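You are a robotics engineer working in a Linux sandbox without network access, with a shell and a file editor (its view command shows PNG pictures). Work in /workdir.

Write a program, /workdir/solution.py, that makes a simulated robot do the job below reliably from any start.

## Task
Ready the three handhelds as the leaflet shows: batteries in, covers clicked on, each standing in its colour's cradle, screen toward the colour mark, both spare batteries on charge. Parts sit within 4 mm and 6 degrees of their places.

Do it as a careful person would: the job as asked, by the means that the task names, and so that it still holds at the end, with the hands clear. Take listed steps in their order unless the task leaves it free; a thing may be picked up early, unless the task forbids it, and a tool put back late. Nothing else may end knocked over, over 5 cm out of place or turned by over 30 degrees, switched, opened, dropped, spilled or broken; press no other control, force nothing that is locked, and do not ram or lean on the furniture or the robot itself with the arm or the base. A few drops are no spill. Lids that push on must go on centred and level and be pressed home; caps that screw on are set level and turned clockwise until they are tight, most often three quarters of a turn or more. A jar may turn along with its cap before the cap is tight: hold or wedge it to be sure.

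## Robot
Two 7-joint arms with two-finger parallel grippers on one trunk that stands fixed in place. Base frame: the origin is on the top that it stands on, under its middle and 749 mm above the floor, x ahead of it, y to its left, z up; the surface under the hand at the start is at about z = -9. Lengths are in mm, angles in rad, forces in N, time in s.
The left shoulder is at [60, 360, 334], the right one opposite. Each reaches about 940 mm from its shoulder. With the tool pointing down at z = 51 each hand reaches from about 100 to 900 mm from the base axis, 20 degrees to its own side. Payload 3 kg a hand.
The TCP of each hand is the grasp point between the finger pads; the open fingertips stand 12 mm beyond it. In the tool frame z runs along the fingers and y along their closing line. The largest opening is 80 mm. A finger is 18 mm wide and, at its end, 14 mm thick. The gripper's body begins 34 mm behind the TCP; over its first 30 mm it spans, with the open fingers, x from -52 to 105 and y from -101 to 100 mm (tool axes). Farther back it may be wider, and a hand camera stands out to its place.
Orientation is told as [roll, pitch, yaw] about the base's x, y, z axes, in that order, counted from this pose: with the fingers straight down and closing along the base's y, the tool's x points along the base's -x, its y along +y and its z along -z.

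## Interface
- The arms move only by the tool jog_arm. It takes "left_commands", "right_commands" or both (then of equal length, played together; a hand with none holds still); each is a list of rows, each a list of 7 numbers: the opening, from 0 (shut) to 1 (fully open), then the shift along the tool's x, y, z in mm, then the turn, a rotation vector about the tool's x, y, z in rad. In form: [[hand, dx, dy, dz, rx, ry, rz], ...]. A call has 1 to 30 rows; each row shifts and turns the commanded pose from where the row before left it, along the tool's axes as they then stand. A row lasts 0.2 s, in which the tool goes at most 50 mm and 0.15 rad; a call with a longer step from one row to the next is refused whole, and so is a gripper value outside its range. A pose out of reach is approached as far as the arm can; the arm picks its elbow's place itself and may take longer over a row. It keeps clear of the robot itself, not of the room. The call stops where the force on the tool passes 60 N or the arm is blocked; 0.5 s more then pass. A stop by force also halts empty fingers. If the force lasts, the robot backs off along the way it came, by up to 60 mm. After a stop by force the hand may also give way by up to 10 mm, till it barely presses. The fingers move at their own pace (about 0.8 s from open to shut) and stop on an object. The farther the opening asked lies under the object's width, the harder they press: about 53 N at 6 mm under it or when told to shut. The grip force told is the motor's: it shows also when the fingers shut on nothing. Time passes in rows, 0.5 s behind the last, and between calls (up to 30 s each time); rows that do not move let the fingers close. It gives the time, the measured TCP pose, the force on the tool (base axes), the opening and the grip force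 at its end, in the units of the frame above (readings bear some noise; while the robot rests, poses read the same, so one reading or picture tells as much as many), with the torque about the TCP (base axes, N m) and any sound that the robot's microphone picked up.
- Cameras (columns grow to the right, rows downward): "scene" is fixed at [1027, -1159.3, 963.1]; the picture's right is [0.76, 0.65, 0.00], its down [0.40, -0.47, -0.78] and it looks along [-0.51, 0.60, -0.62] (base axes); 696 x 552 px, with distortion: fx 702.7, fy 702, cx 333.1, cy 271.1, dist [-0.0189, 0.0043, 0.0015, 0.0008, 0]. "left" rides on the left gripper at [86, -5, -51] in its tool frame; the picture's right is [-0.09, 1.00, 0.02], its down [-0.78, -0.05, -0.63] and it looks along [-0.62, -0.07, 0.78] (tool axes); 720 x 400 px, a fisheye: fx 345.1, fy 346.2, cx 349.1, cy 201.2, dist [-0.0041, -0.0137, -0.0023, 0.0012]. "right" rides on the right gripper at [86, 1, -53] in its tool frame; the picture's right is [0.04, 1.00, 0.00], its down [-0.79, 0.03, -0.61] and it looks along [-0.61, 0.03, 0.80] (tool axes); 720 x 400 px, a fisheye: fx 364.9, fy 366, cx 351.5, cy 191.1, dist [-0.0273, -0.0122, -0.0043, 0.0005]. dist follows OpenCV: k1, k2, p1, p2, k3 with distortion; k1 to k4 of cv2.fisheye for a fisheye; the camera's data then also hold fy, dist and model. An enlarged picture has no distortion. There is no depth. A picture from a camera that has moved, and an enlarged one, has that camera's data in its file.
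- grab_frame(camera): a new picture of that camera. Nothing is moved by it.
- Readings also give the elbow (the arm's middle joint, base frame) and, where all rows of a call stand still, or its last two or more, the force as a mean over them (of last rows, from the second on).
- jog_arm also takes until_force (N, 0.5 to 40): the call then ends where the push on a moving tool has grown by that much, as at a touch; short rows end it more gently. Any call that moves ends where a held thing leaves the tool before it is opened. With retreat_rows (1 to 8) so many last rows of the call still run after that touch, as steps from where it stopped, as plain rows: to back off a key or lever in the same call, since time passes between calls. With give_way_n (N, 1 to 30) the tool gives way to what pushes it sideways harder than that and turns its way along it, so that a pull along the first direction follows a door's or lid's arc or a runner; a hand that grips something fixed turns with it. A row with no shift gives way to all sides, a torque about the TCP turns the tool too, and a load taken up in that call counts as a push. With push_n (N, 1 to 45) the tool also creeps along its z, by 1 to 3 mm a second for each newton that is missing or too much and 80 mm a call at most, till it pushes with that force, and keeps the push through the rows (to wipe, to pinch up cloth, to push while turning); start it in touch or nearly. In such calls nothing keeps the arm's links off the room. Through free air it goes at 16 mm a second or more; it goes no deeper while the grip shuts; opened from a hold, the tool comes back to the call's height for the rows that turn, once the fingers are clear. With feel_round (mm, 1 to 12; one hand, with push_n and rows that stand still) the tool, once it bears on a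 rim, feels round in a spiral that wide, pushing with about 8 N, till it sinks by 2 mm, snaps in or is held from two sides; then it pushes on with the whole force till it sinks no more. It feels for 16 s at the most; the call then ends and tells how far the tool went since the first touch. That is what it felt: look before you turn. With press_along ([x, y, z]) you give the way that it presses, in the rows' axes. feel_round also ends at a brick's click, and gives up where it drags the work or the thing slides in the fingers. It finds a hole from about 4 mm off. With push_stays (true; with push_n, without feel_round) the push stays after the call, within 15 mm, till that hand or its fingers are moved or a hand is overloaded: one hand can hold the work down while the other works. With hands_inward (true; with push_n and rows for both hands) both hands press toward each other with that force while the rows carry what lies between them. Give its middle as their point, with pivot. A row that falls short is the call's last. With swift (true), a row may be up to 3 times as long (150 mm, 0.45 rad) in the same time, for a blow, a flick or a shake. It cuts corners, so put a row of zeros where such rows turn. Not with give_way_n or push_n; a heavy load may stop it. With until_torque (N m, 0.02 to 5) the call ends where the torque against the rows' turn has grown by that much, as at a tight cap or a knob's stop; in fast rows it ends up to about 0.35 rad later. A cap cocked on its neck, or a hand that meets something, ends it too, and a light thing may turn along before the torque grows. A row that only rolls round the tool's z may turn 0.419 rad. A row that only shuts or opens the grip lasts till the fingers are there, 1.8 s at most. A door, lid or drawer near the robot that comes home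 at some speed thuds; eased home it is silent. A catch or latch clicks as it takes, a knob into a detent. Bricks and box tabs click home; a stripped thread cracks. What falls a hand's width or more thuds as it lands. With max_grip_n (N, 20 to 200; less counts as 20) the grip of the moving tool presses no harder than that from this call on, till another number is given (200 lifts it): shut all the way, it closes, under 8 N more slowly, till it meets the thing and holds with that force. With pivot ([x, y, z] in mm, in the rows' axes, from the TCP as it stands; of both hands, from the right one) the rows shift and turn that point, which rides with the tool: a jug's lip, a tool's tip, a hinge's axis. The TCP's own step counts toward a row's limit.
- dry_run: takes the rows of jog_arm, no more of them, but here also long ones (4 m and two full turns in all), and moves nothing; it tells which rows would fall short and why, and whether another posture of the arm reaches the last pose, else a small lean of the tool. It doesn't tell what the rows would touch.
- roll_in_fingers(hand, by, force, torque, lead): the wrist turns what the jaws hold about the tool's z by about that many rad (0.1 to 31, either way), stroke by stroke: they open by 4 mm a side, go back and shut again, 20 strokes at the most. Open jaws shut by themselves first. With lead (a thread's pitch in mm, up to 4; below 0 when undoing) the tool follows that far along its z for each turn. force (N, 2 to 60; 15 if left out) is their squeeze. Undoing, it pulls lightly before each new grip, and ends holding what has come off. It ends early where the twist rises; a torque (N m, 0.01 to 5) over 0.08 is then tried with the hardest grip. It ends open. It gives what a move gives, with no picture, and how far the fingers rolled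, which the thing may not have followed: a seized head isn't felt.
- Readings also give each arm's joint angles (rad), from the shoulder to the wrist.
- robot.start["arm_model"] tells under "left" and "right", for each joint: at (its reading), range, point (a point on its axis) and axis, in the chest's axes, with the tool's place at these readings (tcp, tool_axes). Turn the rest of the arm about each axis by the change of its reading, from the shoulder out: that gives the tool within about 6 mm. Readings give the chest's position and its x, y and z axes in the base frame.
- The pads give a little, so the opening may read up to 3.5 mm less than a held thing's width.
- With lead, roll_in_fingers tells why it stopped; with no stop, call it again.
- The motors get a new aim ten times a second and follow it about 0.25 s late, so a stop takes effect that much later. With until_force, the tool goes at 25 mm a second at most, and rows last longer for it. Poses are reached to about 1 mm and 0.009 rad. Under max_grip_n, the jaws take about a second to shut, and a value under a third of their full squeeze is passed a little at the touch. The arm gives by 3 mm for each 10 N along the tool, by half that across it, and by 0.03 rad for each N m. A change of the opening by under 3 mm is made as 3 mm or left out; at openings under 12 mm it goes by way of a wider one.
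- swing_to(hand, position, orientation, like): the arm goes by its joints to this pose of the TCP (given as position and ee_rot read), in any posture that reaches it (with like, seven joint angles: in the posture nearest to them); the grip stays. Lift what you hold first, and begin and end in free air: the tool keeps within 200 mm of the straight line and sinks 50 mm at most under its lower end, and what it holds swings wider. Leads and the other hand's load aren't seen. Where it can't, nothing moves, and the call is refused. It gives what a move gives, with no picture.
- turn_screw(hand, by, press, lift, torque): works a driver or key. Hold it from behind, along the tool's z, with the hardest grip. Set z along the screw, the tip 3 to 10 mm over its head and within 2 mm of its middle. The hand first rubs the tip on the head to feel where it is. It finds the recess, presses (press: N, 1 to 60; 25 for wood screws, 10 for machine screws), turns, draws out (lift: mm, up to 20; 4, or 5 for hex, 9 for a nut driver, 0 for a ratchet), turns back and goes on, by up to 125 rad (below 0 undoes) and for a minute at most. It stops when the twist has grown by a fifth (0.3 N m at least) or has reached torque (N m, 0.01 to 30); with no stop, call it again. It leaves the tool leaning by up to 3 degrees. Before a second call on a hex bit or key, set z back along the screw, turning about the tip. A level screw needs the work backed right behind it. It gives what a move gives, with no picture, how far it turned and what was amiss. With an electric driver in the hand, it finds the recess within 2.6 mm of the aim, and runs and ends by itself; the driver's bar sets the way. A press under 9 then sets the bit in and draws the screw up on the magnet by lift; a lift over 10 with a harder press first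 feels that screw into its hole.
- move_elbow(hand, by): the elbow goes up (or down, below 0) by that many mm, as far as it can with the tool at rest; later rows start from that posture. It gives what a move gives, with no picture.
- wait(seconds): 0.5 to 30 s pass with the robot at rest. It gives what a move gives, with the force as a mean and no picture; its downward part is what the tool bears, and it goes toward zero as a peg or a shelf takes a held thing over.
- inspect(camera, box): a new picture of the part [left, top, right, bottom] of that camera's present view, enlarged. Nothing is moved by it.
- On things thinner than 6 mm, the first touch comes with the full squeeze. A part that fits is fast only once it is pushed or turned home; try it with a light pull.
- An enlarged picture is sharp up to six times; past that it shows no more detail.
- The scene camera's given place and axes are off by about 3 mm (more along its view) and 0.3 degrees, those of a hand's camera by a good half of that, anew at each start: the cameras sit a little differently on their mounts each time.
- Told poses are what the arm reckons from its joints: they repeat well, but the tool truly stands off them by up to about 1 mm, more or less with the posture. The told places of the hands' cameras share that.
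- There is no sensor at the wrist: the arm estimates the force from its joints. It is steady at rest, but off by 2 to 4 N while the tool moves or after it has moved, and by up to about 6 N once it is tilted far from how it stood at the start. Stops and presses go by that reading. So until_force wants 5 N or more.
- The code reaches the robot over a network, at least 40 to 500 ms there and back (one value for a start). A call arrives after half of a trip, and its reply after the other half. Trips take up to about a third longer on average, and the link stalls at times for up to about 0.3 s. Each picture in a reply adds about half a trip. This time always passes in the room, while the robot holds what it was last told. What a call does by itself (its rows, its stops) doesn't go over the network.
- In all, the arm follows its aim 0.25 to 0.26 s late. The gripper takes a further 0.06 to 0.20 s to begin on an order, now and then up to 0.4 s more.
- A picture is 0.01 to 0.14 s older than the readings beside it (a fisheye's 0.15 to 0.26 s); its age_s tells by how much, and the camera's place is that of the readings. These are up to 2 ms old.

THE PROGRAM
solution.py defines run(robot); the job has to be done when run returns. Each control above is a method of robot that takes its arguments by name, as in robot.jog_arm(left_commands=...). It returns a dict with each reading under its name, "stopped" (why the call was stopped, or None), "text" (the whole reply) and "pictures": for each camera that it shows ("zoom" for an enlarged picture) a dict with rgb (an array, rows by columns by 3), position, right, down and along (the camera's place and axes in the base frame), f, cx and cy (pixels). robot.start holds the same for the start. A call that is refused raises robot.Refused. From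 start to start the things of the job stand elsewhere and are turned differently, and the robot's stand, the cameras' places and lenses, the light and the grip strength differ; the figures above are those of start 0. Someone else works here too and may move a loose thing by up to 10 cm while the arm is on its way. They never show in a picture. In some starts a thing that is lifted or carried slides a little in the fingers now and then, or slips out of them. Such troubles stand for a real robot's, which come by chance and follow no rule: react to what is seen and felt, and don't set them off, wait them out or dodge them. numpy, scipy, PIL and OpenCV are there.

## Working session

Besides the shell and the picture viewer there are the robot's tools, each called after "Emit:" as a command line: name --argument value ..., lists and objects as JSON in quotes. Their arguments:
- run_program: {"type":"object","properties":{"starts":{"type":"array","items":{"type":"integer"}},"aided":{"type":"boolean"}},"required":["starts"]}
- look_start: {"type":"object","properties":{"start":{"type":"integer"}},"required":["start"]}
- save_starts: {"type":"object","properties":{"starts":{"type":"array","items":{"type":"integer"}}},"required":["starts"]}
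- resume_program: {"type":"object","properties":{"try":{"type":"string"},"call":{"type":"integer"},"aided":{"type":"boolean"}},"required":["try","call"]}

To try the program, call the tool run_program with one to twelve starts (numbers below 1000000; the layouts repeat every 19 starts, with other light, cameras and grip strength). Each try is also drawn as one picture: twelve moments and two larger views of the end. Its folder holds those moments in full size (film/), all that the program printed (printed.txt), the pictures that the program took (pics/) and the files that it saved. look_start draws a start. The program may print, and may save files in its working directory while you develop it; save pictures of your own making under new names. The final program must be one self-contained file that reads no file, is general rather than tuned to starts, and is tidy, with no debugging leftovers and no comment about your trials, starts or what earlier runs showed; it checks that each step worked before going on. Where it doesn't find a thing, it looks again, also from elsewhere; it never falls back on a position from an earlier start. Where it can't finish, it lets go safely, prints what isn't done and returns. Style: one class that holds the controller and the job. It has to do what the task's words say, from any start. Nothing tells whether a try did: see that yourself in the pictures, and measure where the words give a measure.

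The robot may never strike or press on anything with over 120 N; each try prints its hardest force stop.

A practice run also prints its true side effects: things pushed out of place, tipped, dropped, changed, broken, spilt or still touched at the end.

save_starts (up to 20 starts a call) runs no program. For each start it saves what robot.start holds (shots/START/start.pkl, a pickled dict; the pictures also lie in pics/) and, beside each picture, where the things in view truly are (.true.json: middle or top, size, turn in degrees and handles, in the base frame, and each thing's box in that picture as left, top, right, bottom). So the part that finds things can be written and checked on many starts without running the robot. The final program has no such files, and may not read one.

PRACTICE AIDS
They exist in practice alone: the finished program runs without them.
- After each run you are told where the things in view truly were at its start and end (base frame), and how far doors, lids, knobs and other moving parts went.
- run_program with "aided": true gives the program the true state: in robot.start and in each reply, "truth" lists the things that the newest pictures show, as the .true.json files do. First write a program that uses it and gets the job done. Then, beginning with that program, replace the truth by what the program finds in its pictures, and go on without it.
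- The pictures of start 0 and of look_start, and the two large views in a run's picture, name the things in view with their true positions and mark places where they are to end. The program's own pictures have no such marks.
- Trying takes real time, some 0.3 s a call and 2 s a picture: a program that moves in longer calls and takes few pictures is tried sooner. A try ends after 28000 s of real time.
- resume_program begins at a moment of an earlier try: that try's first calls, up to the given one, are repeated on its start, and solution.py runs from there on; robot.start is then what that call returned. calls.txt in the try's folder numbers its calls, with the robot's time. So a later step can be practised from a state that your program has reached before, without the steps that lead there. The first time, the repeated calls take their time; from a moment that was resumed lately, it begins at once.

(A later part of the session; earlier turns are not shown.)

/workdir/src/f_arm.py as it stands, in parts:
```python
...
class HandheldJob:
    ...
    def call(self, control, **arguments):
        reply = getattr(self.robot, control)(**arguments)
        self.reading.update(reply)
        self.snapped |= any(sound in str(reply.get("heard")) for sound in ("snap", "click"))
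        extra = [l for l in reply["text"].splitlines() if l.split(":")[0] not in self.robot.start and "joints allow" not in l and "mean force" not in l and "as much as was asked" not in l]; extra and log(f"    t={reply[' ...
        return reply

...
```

View /workdir/runs/020_start1/film.png

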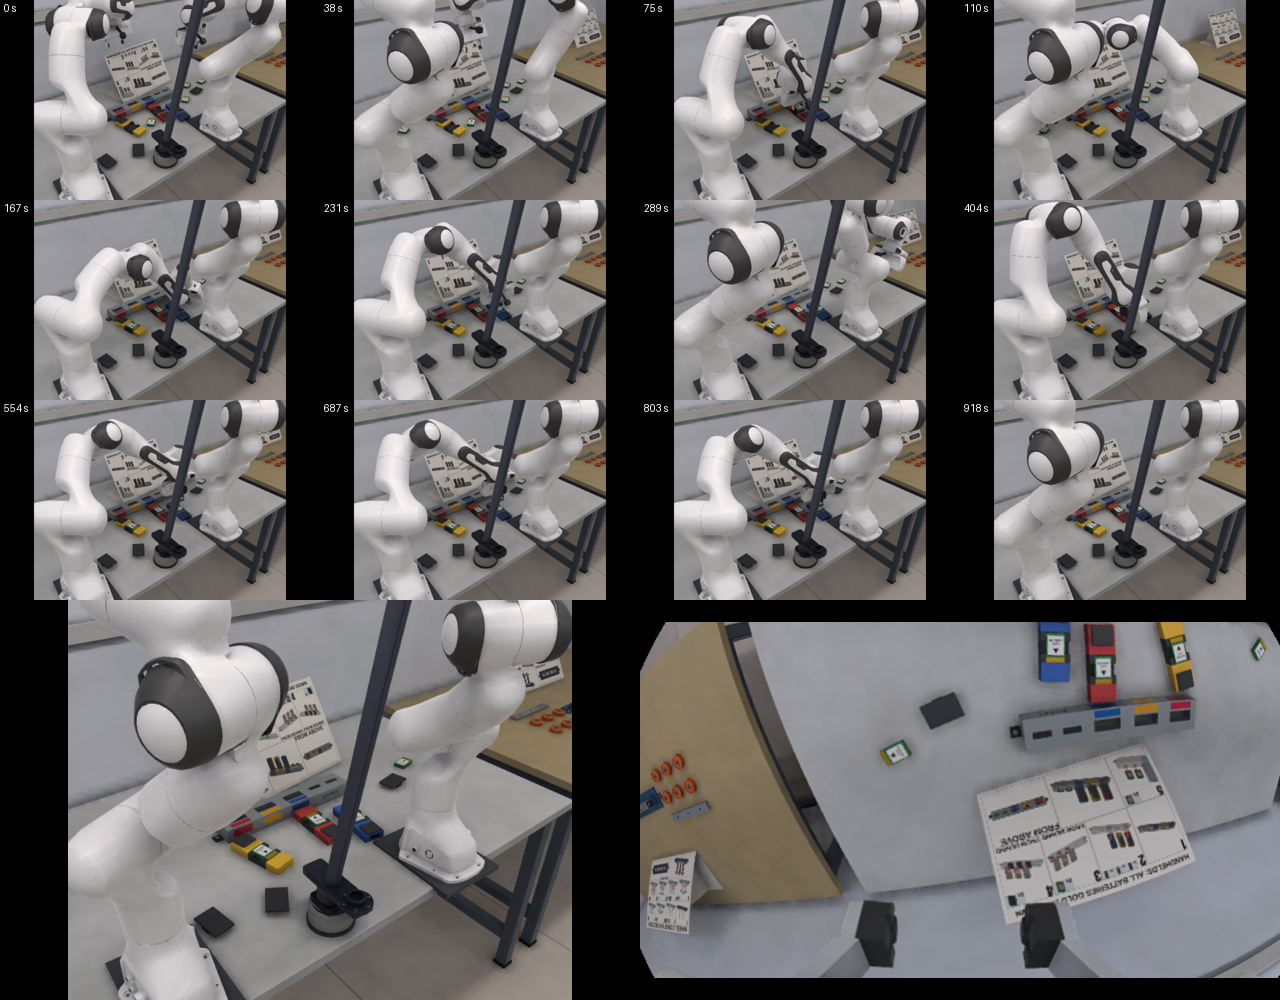

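```bash
cd /workdir && sed -i 's/ and "mean force" not in l/ and "mean force" not in l and "stops so far" not in l/' src/f_arm.py && sed -E "s/'stops so far: 1, the hardest at 60 N',? ?//" runs/020_start1/log.txt | grep -v '\[\]$' | awk '/^insert/{n++} n>=3' | grep -vE "^search|lower" | cut -c1-150 | head -60; grep -A7 ^slide runs/020_start11/log.txt | tail -3; grep -B3 -A8 "left the tool" runs/020_start4/log.txt | cut -c1-130
```

```text
insert battery t=203.0
  see battery d [-0.31 -0.87 -1.93] r [-3. -3. -2.] sup 0.84 cov 0.76 [12]
  see blue handheld d [-0.52 -1.16  0.84] r [ 0.  0. -3.] sup 1.00 cov 0.60 [13]
    in [ 0.03 -1.08  6.66] [ 0.7 -1.   1.7]
    t=228.5 jog_arm ['stopped in row 2 (left hand): the force on the tool passed its limit at 60 N (the readings are from after the stop); the command
    press [  1.6  -4.7 -10.1] [ 0.2 -1.1  2.5] False
  home [-0.02 -0.05  3.79] tilt 37 sup 0.33 cov 1.00 [14]
  home [-0.    0.01  3.78] tilt 37 sup 0.33 cov 1.00 [15]
SETBACK the battery isn't home
  gone battery sup 0.19 cov 1.00
  spot battery [ 455. -522.   -2.] sup 0.71 cov 0.24
  spot battery [ 438. -641.   -2.] sup 0.83 cov 0.39
  spot battery [ 455. -522.   -2.] sup 1.00 cov 0.31
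  spot battery [ 455. -523.   -2.] sup 0.85 cov 0.24
  spot battery [ 437. -642.   -2.] sup 0.61 cov 0.32
  spot battery [ 437. -641.   -2.] sup 1.00 cov 0.27
  spot battery [ 455. -523.   -2.] sup 0.94 cov 0.23
  spot battery [ 437. -642.   -2.] sup 0.82 cov 0.31
  spot battery [ 454. -523.   -2.] sup 0.85 cov 0.24
  spot battery [ 438. -641.   -2.] sup 1.00 cov 0.33
  spot battery [ 438. -642.   -2.] sup 0.60 cov 0.32
  spot battery [ 455. -523.   -2.] sup 0.76 cov 0.24
  spot battery [ 455. -523.   -2.] sup 1.00 cov 0.33
  spot battery [ 437. -641.   -2.] sup 1.00 cov 0.19
  spot battery [ 455. -523.   -2.] sup 0.85 cov 0.24
  spot battery [ 437. -642.   -2.] sup 0.61 cov 0.31
  spot battery [ 455. -523.   -2.] sup 1.00 cov 0.27
  spot battery [ 455. -523.   -2.] sup 0.80 cov 0.24
  spot battery [ 455. -523.   -2.] sup 0.84 cov 0.24
choose cost inf None
relocate battery right [ 455. -522.] -> [ 140. -132.] cost 9.37
pick battery right t=349.3
  see battery d [-0.81 -0.21  0.43] r [0. 0. 0.] sup 1.00 cov 1.00 [16]
    grip 37.9 of 38.3 [-0.38  0.72  0.23] [ 0.5  1.  -0.8]
   refused right [[0.78, 0.12, -0.28, 2.67, 1.31, 0.1, 0.52], [0.66, 0.23, 0.74, 2.71, 2.6, -0.3, 0.33]]
  see battery d [ 0.34 -1.32 -4.87] r [-2. 30. -2.] sup 1.00 cov 0.76 [17]
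choose cost 3.34 ("the blue handheld's battery", 'left', array([ 140., -132.,   -2.]))
pick battery left t=392.8
  see battery d [2.57 0.4  0.86] r [ 0.  0. -3.] sup 1.00 cov 1.00 [18]
    grip 37.9 of 38.3 [-0.38 -0.03 -0.24] [ 0.5 -1.9  2.1]
insert battery t=415.4
  see battery d [-0.46  0.23  0.51] r [2. 6. 1.] sup 0.96 cov 0.73 [19]
  see blue handheld d [1.07 1.04 0.4 ] r [ 0.  0. -0.] sup 0.87 cov 0.49 [20]
    in [ 0.18 -1.03 12.95] [-0.8 -0.7  1.1]
JAM
  see battery d [-0.26  0.24 -0.01] r [1. 3. 0.] sup 0.97 cov 0.73 [21]
  see blue handheld d [-0.2   0.18 -0.1 ] r [0. 0. 0.] sup 0.87 cov 0.49 [22]
    in [-0.09 -0.67 13.03] [ 0.  -0.8  1.3]
JAM
  see battery d [ 0.11 -0.02 -0.26] r [-0.  2. -2.] sup 0.96 cov 0.73 [23]
  see blue handheld d [ 0.06  0.   -0.  ] r [ 0.  0. -0.] sup 0.88 cov 0.49 [24]
    in [ 0.26 -0.64 12.88] [ 0.6 -0.4  0.7]
JAM
  see battery d [0.06 0.28 0.48] r [0. 1. 2.] sup 0.96 cov 0.72 [25]
  see blue handheld d [0.05 0.16 0.28] r [0. 0. 0.] sup 0.79 cov 0.55 [26]
    in [ 0.16 -0.88 12.87] [ 0.1 -0.7  1.8]
JAM
  see battery d [-0.09 -0.26 -0.24] r [ 1.  0. -0.] sup 0.96 cov 0.73 [27]
  see blue handheld d [-0.07 -0.03 -0.12] r [0. 0. 0.] sup 0.87 cov 0.49 [28]
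    in [-0.13 -0.27 12.84] [0.5 0.6 1.1]
  spot battery [ 79. 513.   6.] sup 0.92 cov 1.00
choose cost inf None
relocate battery left [ 79. 513.] -> [139. 695.] cost 5.47
  see yellow handheld d [-1.19 -0.54 -0.38] r [ 0.  0. -2.] sup 0.93 cov 0.83 [32]
    lower [ 0.2  -0.42 -0.12] [-3.  4.  3.]
    grip 51.7 of 52.1 [0.42 0.16 0.05] [1.2 1.3 0.2]
    t=444.1 jog_arm ['stopped in row 6 (right hand): the held thing left the tool; the commanded pose is now the measured one']
SETBACK the yellow handheld isn't in the fingers
search scene [199.  -7. -10.]
  spot yellow handheld [205.  -6.   3.] sup 0.96 cov 0.82
choose cost inf None
relocate yellow handheld right [215.  -7.] -> [212.  13.] cost 2.44
pick yellow handheld right t=445.4
  see yellow handheld d [ 0.68 -0.11 -0.07] r [ 0.  0. -2.] sup 0.93 cov 0.84 [33]
    lower [0.07 0.08 0.32] [ 4. -1. -2.]
```

```bash
cd /workdir && wc -l src/* && cat dev/build.sh dev/sub.py dev/brief.sh
```

```text
   18 src/a_head.py
   31 src/b_robot_const.py
   47 src/c_shapes.py
  139 src/d_geom.py
   89 src/e_things.py
  255 src/e_vision.py
  257 src/f_arm.py
  212 src/g_look.py
  154 src/h_plan.py
  214 src/i_handle.py
   88 src/j_job.py
 1504 total
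#!/bin/bash
# build.sh [tail.py]: development build;  build.sh final: without DEV lines
cd /workdir
if [ "$1" = final ]; then cat src/[a-z]_*.py | grep -v '# DEV$' > solution.py
else cat src/[a-z]_*.py > dev/lib.py; cat dev/lib.py $1 > solution.py; fi
python3 -m py_compile solution.py
def sub(f,*pairs):
    s=open(f'/workdir/src/{f}.py').read()
    for a,b in zip(pairs[::2],pairs[1::2]):
        assert a in s,(f,a)
        s=s.replace(a,b)
    open(f'/workdir/src/{f}.py','w').write(s)
def cut(f,a,b,new):
    s=open(f'/workdir/src/{f}.py').read()
    i=s.index(a); k=s.index(b,i+1) if b else len(s)
    open(f'/workdir/src/{f}.py','w').write(s[:i]+new+s[k:])
#!/bin/bash
# brief.sh RUNPREFIX: only the unusual lines of the logs
for d in /workdir/runs/$1*; do echo "== $(basename $d): inserts $(grep -c '^insert' $d/log.txt) reloc $(grep -c '^relocate' $d/log.txt) searches $(grep -c '^search' $d/log.txt)"
grep -E "SETBACK|JAM|refused|gone|t=[0-9.]* (jog|swing|wait)" $d/log.txt | grep -v "\['heard: snap'\]" | tr -s ' ' | cut -c1-${2:-150} | uniq -c | head -${3:-12}; done
```

```bash
cd /workdir && cat src/a_head.py src/b_robot_const.py src/c_shapes.py src/d_geom.py
```

```text
"""Readies three handhelds: batteries in, covers on, into their cradles, spares on charge.

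Lengths are in mm, angles in rad, forces in N. A pose is a 4 x 4 matrix in the base frame.
"""
import itertools
from contextlib import suppress
from types import SimpleNamespace

import cv2
import numpy as np
from scipy.spatial.transform import Rotation

LOG = open("log.txt", "w", buffering=1); np.set_printoptions(suppress=True, linewidth=200)  # DEV
def log(*words): print(*words, file=LOG)  # DEV
def dump(*data, count=[0]):  # DEV
    import pickle; count[0] += 1; thing, seen, view, spreads, blocks = data  # DEV
    lens = {**view.lens, "rgb": cv2.imencode(".jpg", view.lens["rgb"], [1, 97])[1]}  # DEV
    pickle.dump((thing, altered(seen, edges=None), altered(view, rgb=None, lens=lens), spreads, blocks), open(f"fit{count[0]:03d}.pkl", "wb")); return count[0]  # DEV
# ---------------------------------------------------------------- the robot's shape

SIDE = {"left": -1.0, "right": 1.0}  # the left arm is the right one's mirror image
OTHER = {"left": "right", "right": "left"}
UPPER_ARM = np.array([82.5, 0.0, 316.0])
FOREARM = np.array([-82.5, 0.0, 384.0])
WRIST = np.array([-88.0, 0.0, 207.0])
FULL_OPENING = 80.0
LEVERS = np.array([1.0, 1.2, 1.0, 1.0, 0.6, 0.6, 0.3])  # how much each joint's turn moves the hand
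FOLDED = np.array([(swivel, -0.9, 0.0, 2.15, 0.0, 1.89, -0.3) for swivel in (-0.5, 0.0, -1.0, 0.5)])  # out of the way

# Balls (x, y, z, radius) that cover the right arm, in the frames after joints 1 to 6.
LINK_BALLS = [
    np.array(balls, float) for balls in (
        [(0, 0, -260, 78), (0, 0, -200, 64), (0, 0, -150, 60), (0, -30, -80, 60), (0, -70, 0, 60), (0, 0, 0, 60),
         (0, 70, 0, 60)],
        [(0, 30, 80, 60), (0, 0, 160, 60), (0, 0, 230, 60)],
        [(-50, 25, -45, 58), (0, 55, 0, 56), (0, -55, 0, 56)],
        [(-50, -25, 45, 58), (-82, 0, 95, 60), (-82, 0, 160, 60)],
        [(0, 45, -175, 48), (0, 80, -120, 36), (0, 90, -65, 38), (0, 72, 0, 58), (0, 0, 0, 54)],
        [(-88, 0, -35, 50), (-88, 0, 15, 50), (-88, 0, 70, 48)])]
COLUMN, UPPER, MOVING, LOWER = slice(0, 7), slice(0, 10), slice(7, None), slice(17, None)  # ranges of these balls
PALM_BALLS = np.array(
    [(x, y, -42, 8) for x in (-11, 11) for y in np.linspace(-93, 93, 13)]
    + [(0, y, -75, 31) for y in np.linspace(-72, 72, 6)]
    + [(-48, y, z, 4) for y in (-12, 12) for z in (-52, -81)]
    + [(-15, -60, -115, 35), (0, 75, -105, 25), (62, 0, -72, 14)], float)
FINGER_BALLS = np.array(  # y counts from the pad's face
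    [(x, y, z, 2) for x in (-7, 0, 7) for y in (2, 12) for z in (10, 2)]
    + [(0, 8, -6, 9), (0, 13, -16, 9), (0, 17, -26, 10)], float)

# ---------------------------------------------------------------- the things' shapes

COLOURS = {
    "table": (128, 128, 128), "grey": (120, 124, 132), "white": (195, 195, 195), "dark": (52, 53, 57),
    "hole": (70, 72, 75), "green": (40, 105, 60), "gold": (185, 140, 35), "any": (np.nan,) * 3,
    "red": (155, 48, 40), "yellow": (185, 150, 30), "blue": (40, 72, 155)}
HUES = {"red": (-40, 26), "yellow": (26, 75), "gold": (20, 75), "green": (95, 180), "blue": (190, 270)}
BODY_COLOURS = ("red", "yellow", "blue")
TONE_AXES = np.array([(0.25, 0.25, 0.25), (0.71, -0.71, 0), (0.41, 0.41, -0.82)], np.float32).T

# A shape is a list of boxes: colour, x from and to, y from and to, z from and to, edge rounding.
# All things share one scale, which is measured. A part's x runs from its gold end or its foot,
# and its z points up as it lies. A handheld's origin is under the middle of its bay.
# The dock's x runs from the colour marks to the back, and its origin is under the middle cradle.
BATTERY_SEAT, COVER_SEAT, DOCK_SEAT, DOCK_TOP = 12.0, 13.9, 12.5, 39.5
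CRADLES, SLOTS = (90.4, 0.0, -90.4), (-165.8, -226.2)
SHAPES = {
    "handheld": [
        ("body", -66.1, -29.2, -28, 28, 0.1, 22, 1.6), ("body", 29.2, 89.2, -28, 28, 0.1, 22, 1.6),
        ("dark", -29.2, 29.2, -28, 28, 0.1, 12, 0.6), ("dark", 48, 88.2, -22, 22, 22, 27.5, 1.4),
        *(("dark", *x, *y, 12, 22, 0.6) for x in ((-29.2, -12.2), (12.2, 29.2)) for y in ((-28, -18.9), (18.9, 28))),
        ("gold", -27.9, -19, -17.2, 17.2, 12, 12.1, 0), ("dark", -36, 80, -23, 23, 0, 0.1, 0)],
    "battery": [
        ("green", -18.4, 28, -18, 18, 0, 12, 1.3), ("gold", -28, -18.4, -18, 18, 0, 12, 1.3),
        ("white", -13.1, 23.1, -15.1, 15.1, 12, 12.05, 0), ("white", -13.1, 23.1, -15.1, 15.1, -0.05, 0, 0)],
    "cover": [
        ("dark", -36, 36, -25, 25, 7.7, 13.7, 0.85),
        *(("dark", -11, 11, *y, 0, 7.7, 0.85) for y in ((-24.8, -19.5), (19.5, 24.8)))],
    "dock": [
        ("grey", -35.2, 35.2, -263, 136, 0, DOCK_TOP, 0),
        *(("hole", -12, 12, y - 29, y + 29, DOCK_TOP, DOCK_TOP + 0.05, 0) for y in CRADLES),
        *(("hole", -6.8, 6.8, y - 18.9, y + 18.9, DOCK_TOP, DOCK_TOP + 0.05, 0) for y in SLOTS)],
    "marks": [("body", -32.15, -17.2, -28, 28, DOCK_TOP, DOCK_TOP + 0.05, 0), ("body", -35.25, -35.2, -28, 28, 12, 33.7, 0)],
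    "fingertips": [  # wide open, in the tool's frame; no edges are looked for around the colour "any"
        ("any", -8.8, 8.8, -40, 40, -5.5, 9.4, 0),
        *(("dark", -8.8, 8.8, *y, -5.5, 9.4, 0) for y in ((-49, -40), (40, 49))),
        *(("any", -8.8, 8.8, *y, -20, -5.5, 0) for y in ((-54, -46), (46, 54)))],
}

# How far a thing may be from where it is expected: along its axes, about them, and in size.
ON_TABLE = (8, 8, 0, 0, 0, 0.15, 0)
SEEN_CLOSELY = (6, 6, 1.5, 0, 0, 0.1, 0)
IN_SEAT = (2, 1.5, 2, 0.02, 0.05, 0.03, 0)
IN_FINGERS = (6, 2, 6, 0.03, 0.15, 0.03, 0)

HOVER = 70.0  # the hand looks from this height before it takes or places a part


# ---------------------------------------------------------------- geometry

def turn(axis, angle):
    """Rotation matrices about axis 0, 1 or 2 for an angle or an array of angles."""
    angle = np.asarray(angle, float)
    i, j = (axis + 1) % 3, (axis + 2) % 3
    matrix = np.zeros(angle.shape + (3, 3))
    matrix[..., axis, axis] = 1.0
    matrix[..., i, i] = matrix[..., j, j] = np.cos(angle)
    matrix[..., j, i] = np.sin(angle)
    matrix[..., i, j] = -matrix[..., j, i]
    return matrix


def frame(position=(0.0, 0.0, 0.0), rotation=None):
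    pose = np.eye(4)
    pose[:3, 3] = position
    if rotation is not None:
        pose[:3, :3] = rotation
    return pose


def inverse(pose):
    return frame(-pose[:3, :3].T @ pose[:3, 3], pose[:3, :3].T)


def carry(pose, points):
    return np.asarray(points, float) @ pose[:3, :3].T + pose[:3, 3]


def raised(pose, height):
    return frame((0.0, 0.0, height)) @ pose


def rotvec(matrix):
    return Rotation.from_matrix(matrix).as_rotvec()


def spin(vector):
    return Rotation.from_rotvec(vector).as_matrix()


def unit(vectors):
    return vectors / (np.linalg.norm(vectors, axis=-1, keepdims=True) + 1e-12)


def gap(first, second):
    """Distance and angle between two poses."""
    return (np.linalg.norm(first[:3, 3] - second[:3, 3]),
            np.linalg.norm(rotvec(first[:3, :3].T @ second[:3, :3])))


def circle(middle, radius, count=8):
    return middle + turn(2, np.arange(count) * 2 * np.pi / count) @ (radius, 0, 0)


def block(pose, low, high):
    """An obstacle: the pose of a box's middle and its half sizes."""
    low, high = np.array(low, float), np.array(high, float)
    return pose @ frame((low + high) / 2), (high - low) / 2


def clearance(centres, radii, blocks):
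    """The least distance from each set of balls (..., n, 3) to any of the blocks."""
    least = np.full(centres.shape[:-2], 1e3)
    for pose, half in blocks:
        outside = np.abs((centres - pose[:3, 3]) @ pose[:3, :3]) - half
        distance = np.linalg.norm(np.maximum(outside, 0), axis=-1) + np.minimum(outside.max(-1), 0)
        least = np.minimum(least, (distance - radii).min(-1))
    return least


def ball_gap(first, first_radii, second, second_radii):
    """The least distance between two sets of balls."""
    square = ((first ** 2).sum(-1)[..., :, None] + (second ** 2).sum(-1)[..., None, :]
              - 2 * first @ np.swapaxes(second, -1, -2))
    return (np.sqrt(np.maximum(square, 0)) - first_radii[:, None] - second_radii).min((-1, -2))


DOWN = np.diag([-1.0, 1.0, -1.0])  # the tool's axes at zero roll, pitch and yaw
STAND = [  # the robot's feet, their plates and the mast between them
    *(block(frame((60, y, 0)), (-150, -88, 0), (-30, 88, 105)) for y in (-360, 360)),
    *(block(frame((60, y, 0)), (-168, -100, -20), (97, 100, 0)) for y in (-360, 360)),
    *(block(frame((60, y, 0), turn(2, a)), (-78, -32, 0), (78, 32, 70))
      for y in (-360, 360) for a in np.arange(4) * np.pi / 4),
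    *(block(frame(rotation=turn(2, a)), (-56, -24, -20), (56, 24, 75)) for a in np.arange(4) * np.pi / 4),
    block(frame(), (-105, -25, 70), (60, 25, 128)),
    block(frame((0, 0, 120), turn(1, -0.2)), (-20, -20, 0), (20, 20, 900))]


# ---------------------------------------------------------------- arm kinematics

def link_frames(hand, joints):
    """Rotation and origin of the frame after each joint; the last one is the tool's."""
    side, joints = SIDE[hand], np.asarray(joints, float)
    rotation = np.eye(3)
    origin = np.broadcast_to(np.array([60.0, -360.0 * side, 334.0]), joints.shape[:-1] + (3,))
    frames = []
    for index, reach in enumerate((None, None, UPPER_ARM, None, FOREARM, None, WRIST)):
        angle = joints[..., index]
        turned = rotation @ (turn(1, angle) if index % 2 else turn(2, side * angle))
        if reach is not None:
            origin = origin + (turned if index == 2 else rotation) @ reach
        rotation = turned
        frames.append((rotation, origin))
    return frames


def tool_pose(hand, joints):
    rotation, place = link_frames(hand, joints)[-1]
    return frame(place, rotation)


def solve_arm(hand, pose, limits):
    """All postures within the limits that reach a tool pose, sampled along the last joint."""
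    side = SIDE[hand]
    q7 = np.tile(np.linspace(*limits[6], 144), 4)
    bend, flip = np.repeat([1, 1, -1, -1], 144), np.repeat([1, -1, 1, -1], 144)
    sixth = pose[:3, :3] @ turn(2, -side * q7)
    span = pose[:3, 3] - sixth @ WRIST - (60.0, -360.0 * side, 334.0)
    upper, fore = np.linalg.norm(UPPER_ARM), np.linalg.norm(FOREARM)
    crook = np.arctan2(UPPER_ARM[0], UPPER_ARM[2]) - np.arctan2(FOREARM[0], FOREARM[2])
    with np.errstate(invalid="ignore"):
        q4 = crook + np.arccos(((span ** 2).sum(1) - upper ** 2 - fore ** 2) / (2 * upper * fore))
        in_fourth = turn(1, -q4) @ UPPER_ARM + FOREARM
        in_sixth = np.einsum("nij,ni->nj", sixth, span)
        q6 = (bend * np.arccos(in_fourth[:, 2] / np.hypot(in_sixth[:, 0], in_sixth[:, 2]))
              - np.arctan2(in_sixth[:, 0], in_sixth[:, 2]))
    q6 = (q6 + np.pi) % (2 * np.pi) - np.pi
    in_fifth = np.einsum("nij,nj->ni", turn(1, q6), in_sixth)
    q5 = -np.arctan2(-in_fifth[:, 1], -in_fifth[:, 0])
    third = sixth @ turn(1, -q6) @ turn(2, -q5) @ turn(1, -q4)
    q1 = np.arctan2(flip * third[:, 1, 2], flip * third[:, 0, 2])
    q2 = flip * np.arccos(np.clip(third[:, 2, 2], -1, 1))
    q3 = np.arctan2(flip * third[:, 2, 1], -flip * third[:, 2, 0])
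    joints = np.stack([side * q1, q2, side * q3, q4, side * q5, q6, q7], 1)
    return joints[((joints >= limits[:, 0]) & (joints <= limits[:, 1])).all(1)]
```

```bash
cd /workdir && cat src/e_things.py src/e_vision.py
```

```text
# ---------------------------------------------------------------- things

def shape_of(kind, colour=None, y=0.0, z=0.0):
    return [(colour if name == "body" else name, *(np.array(sizes) + (0, 0, y, y, z, z, 0)))
            for name, *sizes in SHAPES[kind]]


def new_thing(kind, colour=None, scale=1.0, pose=None):
    """A thing of the job.

    attached holds the boxes of the things that it is put together with, and host the thing that it
    was put into. While a hand holds it, in_hand is its pose in that tool's frame.
    """
    return SimpleNamespace(kind=kind, colour=colour, name=f"{colour} {kind}" if colour else kind, scale=scale,
                           shape=shape_of(kind, colour), attached=[], host=None, pose=pose,
                           found=False, done=False, hand=None, in_hand=None)


def altered(thing, **changes):
    return SimpleNamespace(**{**vars(thing), **changes})


def among(thing, others):
    return any(thing is other for other in others)


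def bounds(thing):
    boxes = np.array([box[1:7] for box in thing.shape + thing.attached]) * thing.scale
    return boxes[:, 0::2].min(0), boxes[:, 1::2].max(0)


def middle_of(thing):
    return carry(thing.pose, np.mean(bounds(thing), 0))


def points_of(thing, pose, spacing=30):
    """A grid of points that fills the box around a thing at a pose."""
    lines = (np.linspace(low, high, 2 + int((high - low) / spacing)) for low, high in zip(*bounds(thing)))
    return carry(pose, list(itertools.product(*lines)))


def hull_of(thing, margin=0.0):
    low, high = bounds(thing)
    return block(thing.pose, low - margin, high + margin)


def blocks_of(thing):
    return [block(thing.pose, *np.reshape(box[1:7], (3, 2)).T * thing.scale) for box in thing.shape if box[6] - box[5] > 1]


def width_of(part, grasp):
    return np.ptp(points_of(part, inverse(grasp))[:, 1])


def grasp_at(x, pitch=0.0, yaw=0.0, floor=2.0):
    """A tool pose across a flat part, in the part's frame, with the fingers' lowest corner at the floor's height."""
    height = floor + 12 * np.cos(pitch) + 9 * abs(np.sin(pitch))
    return frame((x, 0, height), turn(2, yaw) @ turn(1, pitch) @ DOWN)


def touch_on(part, rotation):
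    """The tool pose with this rotation at which the shut fingers just touch the top of a part."""
    poses, halves = map(np.array, zip(*blocks_of(part)))
    heights = poses[:, 2, 3] + (np.abs(poses[:, 2, :3]) * halves).sum(1)
    highest = heights > heights.max() - 2
    middle = np.average(poses[highest, :2, 3], 0, halves[highest].prod(1))
    tips = np.array([(-9, 0, 12), (9, 0, 12)]) @ rotation.T
    return frame((*middle, heights.max()) - tips[tips[:, 2] < tips[:, 2].min() + 3].mean(0), rotation)


def level_grasps(part):
    """Grasps from straight above, at the middle, where a handheld's bay has gaps for the fingers."""
    return [grasp_at(0, 0, yaw) for yaw in (0, np.pi)]


def upright_grasps(part):
    """Slanted grasps at the top end; they leave the hand above the dock when the part stands in it."""
    end = bounds(part)[1][0]
    if part.kind == "battery":
        return [grasp_at(end - 6, pitch, floor=1.5) for pitch in (0.87, 0.7)]
    return [grasp_at(end - inset, pitch, floor=floor) for inset, pitch, floor in ((21, 0.87, 3), (21, 0.7, 4), (11, 0.91, 3))]


def carrying_grasps(part):
    """Grasps to move a part from one place on the table to another."""
    spots, floor = ((48, 72, -48), 6) if part.kind == "handheld" else ((0, 18, -18), 2)
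    places = list(itertools.product(spots, (0, np.pi))) + [(0, np.pi / 2), (0, -np.pi / 2)] * (part.kind == "battery")
    return [grasp_at(x * part.scale, pitch, yaw, floor) for pitch in (0, 0.45, -0.25, 0.85) for x, yaw in places]

# ---------------------------------------------------------------- pictures

def camera_pose(lens):
    return frame(lens["position"], Rotation.from_matrix(np.c_[lens["right"], lens["down"], lens["along"]]).as_matrix())


def project(lens, camera, points):
    """The pixels of points for a lens at a pose. Points outside its field go far off the picture."""
    x, y, z = np.moveaxis(carry(inverse(camera), points), -1, 0)
    radius = np.hypot(x, y) + 1e-9
    angle = np.arctan2(radius, z)
    k = lens.get("dist", np.zeros(5))
    if lens.get("model") == "fisheye":
        stretch = angle * (1 + sum(k[i] * angle ** (2 * i + 2) for i in range(4))) / radius
        a, b = x * stretch, y * stretch
    else:
        x, y = x / np.maximum(z, 1e-3), y / np.maximum(z, 1e-3)
        square = x * x + y * y
        stretch = 1 + k[0] * square + k[1] * square ** 2 + k[4] * square ** 3
        a = x * stretch + 2 * k[2] * x * y + k[3] * (square + 2 * x * x)
        b = y * stretch + 2 * k[3] * x * y + k[2] * (square + 2 * y * y)
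    pixels = np.stack([lens["f"] * a + lens["cx"], lens.get("fy", lens["f"]) * b + lens["cy"]], -1)
    return np.where((angle < 1.05)[..., None], pixels, -1e4)


def sample(image, pixels):
    """An image's values at pixels of shape (rows, columns, 2); NaN outside it."""
    pixels = pixels.astype(np.float32)
    return cv2.remap(image, pixels[..., 0], pixels[..., 1], cv2.INTER_LINEAR, borderValue=(np.nan,) * 4)


def tone(rgb):
    """Brightness and two colour components on a log scale, where a change of light is a mere shift."""
    return np.log(np.asarray(rgb, np.float32) + 8) @ TONE_AXES


def entry(low, high, eye, ways):
    """Where rays from an eye enter boxes, as multiples of the rays' vectors; infinity for a miss."""
    ways = np.where(np.abs(ways) < 1e-9, 1e-9, ways)[:, None]
    near, far = (low - eye) / ways, (high - eye) / ways
    enter, leave = np.minimum(near, far).max(2), np.maximum(near, far).min(2)
    return np.where((enter <= leave) & (enter > 0), enter, np.inf)


def hidden(eye, points, blocks):
    """Which points lie behind one of the blocks."""
    behind = np.zeros(len(points), bool)
    for pose, half in blocks:
        local = inverse(pose)
        behind |= entry(-half, half, carry(local, eye), (points - eye) @ pose[:3, :3])[:, 0] < 1
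    return behind


def outline(shape, own, eye, spacing):
    """Points where an eye sees the colour change along the edges of a shape's first own boxes, in the shape's frame.

    Gives the points, their edges' directions, the way outward, and the boxes seen inside and
    outside of them (-1 for the background).
    """
    sizes = np.array([box[1:] for box in shape])
    low, high, rounding = sizes[:, 0:6:2], sizes[:, 1:6:2], sizes[:, 6]
    points, alongs, corners, owners = [], [], [], []
    for owner, axis, first, second in itertools.product(range(own), range(3), (-1, 1), (-1, 1)):
        corner = np.roll((0, first, second), axis)
        anchor = np.where(corner > 0, high[owner], low[owner])
        length = high[owner, axis] - low[owner, axis] - 2 * rounding[owner] - 2
        if ((eye - anchor) * corner > 0).sum() == 1 and length > 1:
            count = int(np.ceil(length / spacing))
            along = np.eye(3)[axis]
            points.append(anchor + np.outer(rounding[owner] + 1 + (np.arange(count) + 0.5) * length / count, along))
            alongs, corners, owners = alongs + [along] * count, corners + [corner] * count, owners + [owner] * count
    points, alongs, corners, owners = np.vstack(points), np.array(alongs), np.array(corners), np.array(owners)
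    outward = unit(np.cross(alongs, points - eye))
    outward *= np.sign((outward * corners).sum(1))[:, None]
    seen = []
    for offset in (-0.8, 0.5, 1.6):
        depths = entry(low, high, eye, points + offset * outward - eye)
        seen.append(np.where(np.isfinite(depths.min(1)), depths.argmin(1), -1))
    colours = np.array([box[0] for box in shape] + ["table"])
    keep = (seen[0] == owners) & (colours[seen[1]] != colours[owners]) & (colours[seen[1]] == colours[seen[2]])
    points = points + rounding[owners, None] * (outward - corners)
    return points[keep], alongs[keep], outward[keep], owners[keep], seen[1][keep]


def find_edges(view, thing, reach, blocks=()):
    """Looks, within reach mm of a thing's expected edges, for the colour steps that belong there."""
    eye, shape = view.camera[:3, 3], thing.shape + thing.attached
    local, along, outward, inner, outer = outline(shape, len(thing.shape), carry(inverse(thing.pose), eye) / thing.scale, 1.5)
    tones = tone([COLOURS[box[0]] for box in shape] + [COLOURS["table"]])
    expected = tones[inner] - tones[outer]
    points = carry(thing.pose, local * thing.scale)
    pixels, ahead, beside = (project(view.lens, view.camera, points + way @ thing.pose[:3, :3].T)
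                             for way in (0 * along, along, outward))
    normals = unit(ahead - pixels) @ ((0, 1), (-1, 0))
    density = ((beside - pixels) * normals).sum(1)  # pixels for a mm
    normals, density = normals * np.sign(density)[:, None], np.abs(density)
    keep = (density > 0.05) & ((pixels > 6) & (pixels < np.array(view.rgb.shape[1::-1]) - 7)).all(1)
    distinct = np.linalg.norm(expected, axis=1) > 0.2
    keep &= distinct & ~hidden(eye, points, blocks)
    edges = SimpleNamespace(view=view, local=local[keep], normals=normals[keep], density=density[keep],
                            pixels=pixels[keep], found=np.zeros(keep.sum(), bool), count=distinct.sum())
    if not keep.any():
        return edges
    span = int(np.clip(reach * np.median(edges.density), 2, 90))
    offsets = np.arange(-span - 5, span + 6)
    profiles = sample(view.rgb, edges.pixels[:, None] + offsets[:, None] * edges.normals[:, None])
    levels, way = tone(profiles), unit(expected[keep])[:, None]
    steps = (levels[:, 2:-8] + levels[:, 3:-7] - levels[:, 7:-3] - levels[:, 8:-2]) / 2
    match = (steps * way).sum(2)
    match = np.nan_to_num(match - 0.4 * np.linalg.norm(steps - match[..., None] * way, axis=2))
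    match /= np.linalg.norm(expected[keep], axis=1)[:, None]
    best = (np.tanh(1.5 * match) * (1 - 0.3 * np.abs(offsets[5:-5]) / span)).argmax(1)
    rows = np.arange(len(best))
    window = np.nan_to_num(profiles[rows[:, None], best[:, None] + np.arange(1, 10)])
    slopes = (np.diff(window, axis=1) * unit(window[:, -2] - window[:, 1])[:, None]).sum(2)
    slopes = np.maximum(slopes - 0.4 * slopes.max(1, keepdims=True), 0) + 1e-6
    shift = offsets[best + 5] + slopes @ (np.arange(8) - 3.5) / slopes.sum(1)
    edges.pixels = edges.pixels + shift[:, None] * edges.normals
    edges.found = match[rows, best] > 0.22
    return edges


def edge_errors(edges, pose, scale):
    """How far, in mm, the edges found lie from those of a thing at this pose and of this size."""
    pixels = project(edges.view.lens, edges.view.camera, carry(pose, edges.local * scale))
    return ((pixels - edges.pixels) * edges.normals).sum(1) / edges.density


def settle(errors, start, spreads, tolerance, rounds=4):
    """Robust least squares by Gauss-Newton steps. Each unknown is held to zero by its spread; 0 fixes it."""
    values, spreads = np.array(start, float), np.array(spreads, float)
    free = np.flatnonzero(spreads)
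    for _ in range(rounds):
        now = errors(values)
        slopes = np.array([(errors(values + 1e-3 * spreads * (np.arange(len(values)) == i)) - now) * 1e3 for i in free])
        weights = 1 / (1 + (now / tolerance) ** 2) ** 2 / (4 * tolerance ** 2)
        step = np.linalg.solve(slopes * weights @ slopes.T + np.eye(len(free)),
                               slopes @ (weights * now) + values[free] / spreads[free])
        values[free] -= step * spreads[free]
    return values


def fit(thing, views, spreads, reaches, blocks=()):
    """A copy of a thing, moved so that its edges lie on those in the views.

    spreads tells how far it may be off: along and about its own axes, and in size. The copy's
    coverage is the share of its edges that should be in sight, and support the share of those that are there.
    """
    fitted, values = altered(thing), np.zeros(7)

    def placed(values):
        return thing.pose @ frame(values[:3], spin(values[3:6])), thing.scale * (1 + values[6])

    def errors(values):
        return np.concatenate([edge_errors(edges, *placed(values))[edges.found] for edges in fitted.edges])

    for reach in reaches:
        fitted.edges = [find_edges(view, fitted, reach, [*blocks, *view.blocks]) for view in views]
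        pixel = 1 / np.median(np.concatenate([edges.density for edges in fitted.edges] + [[1.0]]))
        values = settle(errors, values, spreads, max(0.4 * reach, 0.6 * pixel))
        fitted.pose, fitted.scale = placed(values)
    expected = sum(len(edges.found) for edges in fitted.edges)
    close = (np.abs(errors(values)) < max(0.7, 1.2 * pixel)).sum()
    fitted.support, fitted.coverage = close / max(expected, 1), expected / max(sum(edges.count for edges in fitted.edges), 1)
    return fitted


def colour_maps(view, corner, counts, height, cell):
    """A view laid on a level grid: for each colour, how much each cell looks like it."""
    cells = np.moveaxis(np.indices(counts), 0, -1) * cell + corner
    points = np.dstack([cells, np.full(counts, height)])
    rgb = sample(view.rgb, project(view.lens, view.camera, points))
    unseen = np.isnan(rgb[..., 0])
    hue, saturation, value = cv2.split(cv2.cvtColor(np.nan_to_num(rgb) / view.grey, cv2.COLOR_RGB2HSV))
    vivid = np.clip((saturation * value / (value + 0.1) - 0.2) / 0.12, 0, 1)
    maps = {name: vivid * ((hue - low) % 360 < high - low) for name, (low, high) in HUES.items()}
    maps["dark"] = (1 - vivid) * np.clip((0.74 - value) / 0.24, 0, 1)
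    maps["hole"] = (1 - vivid) * np.clip((0.9 - value) / 0.3, 0, 1)
    maps["table"] = maps["grey"] = maps["white"] = 1 - vivid - maps["dark"]
    return {name: np.where(unseen, np.float32(0.3), likeness) for name, likeness in maps.items()}


def top_points(thing, rest):
    """Points on and closely around a thing that rests at a pose, grouped by the colour seen from above."""
    shape = thing.shape + thing.attached
    sizes = np.array([box[1:7] for box in shape]) * thing.scale
    corners = points_of(thing, rest)
    grid = np.array(list(itertools.product(*(np.arange(corners[:, i].min() - 13, corners[:, i].max() + 14, 2.0)
                                             for i in (0, 1)), [0.0])))
    eye = carry(inverse(rest), (0, 0, 1e5))
    depths = entry(sizes[:, 0::2], sizes[:, 1::2], eye, carry(inverse(rest), grid) - eye)
    hit = np.isfinite(depths.min(1))
    grid[:, 2] = np.where(hit, 1e5 * (1 - depths.min(1)), corners[:, 2].mean())
    colours = np.where(hit, np.array([box[0] for box in shape])[depths.argmin(1)], "table")
    beside = np.maximum(corners.min(0) - grid, grid - corners.max(0))[:, :2].max(1)
    groups = {name: grid[(colours == name) & (hit | (beside > 4))] for name in sorted(set(colours))}
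    return {name: np.random.default_rng(0).permutation(points)[:36] for name, points in groups.items()}


def spot(thing, view, rest, middle, radius, most):
    """Likely poses of a thing within a square of the table, best first, judged by colours alone."""
    cell, eye, groups = 2.0, view.camera[:3, 3], top_points(thing, rest)
    if thing.kind == "handheld":
        groups.pop("gold", None)  # the bay's wall may hide it
    key = next(name for name in (thing.colour, "green", "yellow", "dark") if name in groups)
    centre = groups[key].mean(0)
    border = radius + max(np.abs(points[:, :2] - centre[:2]).max() for points in groups.values()) + 40
    corner, count = np.array(middle[:2]) - border, int(2 * border / cell)
    maps = colour_maps(view, corner, (count, count), centre[2], cell)
    spread = int(np.linalg.norm(groups[key][:, :2] - centre[:2], axis=1).mean() * 2.5 / cell) | 1
    nearby = cv2.blur((maps[key] > 0.5).astype(np.float32), (spread, spread))[::2, ::2]
    seeds = np.argwhere(nearby > (0.6 if key == "dark" else 0.06)) * 2 * cell + corner
    seeds = seeds[(np.abs(seeds - middle[:2]) < radius).all(1)].astype(np.float32)
    yaws = np.linspace(0, 2 * np.pi, 120 if thing.kind == "dock" else 36, endpoint=False)
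    scores = np.ones((len(yaws), len(seeds)))
    for row, yaw in enumerate(yaws):
        alive = np.arange(len(seeds))
        for name, points in reversed(groups.items()):
            offsets = ((points - centre) @ turn(2, yaw).T)[:, :2]
            stretch = ((centre[2] - eye[2]) / (points[:, 2] - eye[2]))[:, None]
            index = (((seeds[alive, None] + offsets - eye[:2]) * stretch + eye[:2] - corner) / cell + 0.5).astype(int)
            scores[row, alive] *= maps[name].take(index[..., 0] * count + index[..., 1], mode="clip").mean(1)
            alive = alive[scores[row, alive] > 0.5 ** len(groups)]
    best, poses = scores.max(0, initial=0) ** (1 / len(groups)), []
    while len(poses) < most and best.max(initial=0) > (0.75 if key == "dark" else 0.5):
        seed = best.argmax()
        poses.append(frame((*seeds[seed], 0), turn(2, yaws[scores[:, seed].argmax()])) @ frame((*-centre[:2], 0)) @ rest)
        best[np.linalg.norm(seeds - seeds[seed], axis=1) < 25] = 0
    return poses


def new_view(picture, camera, blocks=()):
    """A picture with its camera's pose, the blocks that hide parts of it, and the colour of its grey."""
    rgb = cv2.GaussianBlur(picture["rgb"].astype(np.float32), (0, 0), 0.7)
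    pixels = rgb[::4, ::4].reshape(-1, 3)
    pixels = pixels[(pixels.min(1) > 0.65 * pixels.max(1)) & (pixels.sum(1) > 0.6 * np.median(pixels.sum(1)))]
    return SimpleNamespace(lens=picture, camera=camera, rgb=rgb, blocks=list(blocks), grey=np.median(pixels, axis=0))


def stereo_points(views, plane, size):
    """Points of a pattern that two views show near a plane, which spans size along its x and y."""
    grid = carry(plane, np.dstack([*np.meshgrid(*map(np.arange, size)), np.zeros(size[::-1])]))
    flat = [np.nan_to_num(sample(view.rgb, project(view.lens, view.camera, grid)).mean(2)) for view in views]
    flat = [np.clip(128 * image / (cv2.GaussianBlur(image, (0, 0), 8) + 1), 0, 255).astype(np.uint8) for image in flat]
    first = cv2.goodFeaturesToTrack(flat[0], 1500, 0.01, 5)
    second, followed, _ = cv2.calcOpticalFlowPyrLK(*flat, first, None, winSize=(15, 15))
    back = cv2.calcOpticalFlowPyrLK(*flat[::-1], second, None, winSize=(15, 15))[0]
    sure = (followed[:, 0] > 0) & (np.linalg.norm(back - first, axis=2)[:, 0] < 0.5)
    eyes = [view.camera[:3, 3] for view in views]
    rays = [unit(carry(plane, np.pad(spots[sure, 0], ((0, 0), (0, 1)))) - eye) for spots, eye in zip((first, second), eyes)]
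    across = np.cross(*rays)
    depths = (np.cross(eyes[1] - eyes[0], rays[1]) * across).sum(1) / (across ** 2).sum(1)
    return (eyes[0] + depths[:, None] * rays[0])[np.abs(unit(across) @ (eyes[1] - eyes[0])) < 1]
```

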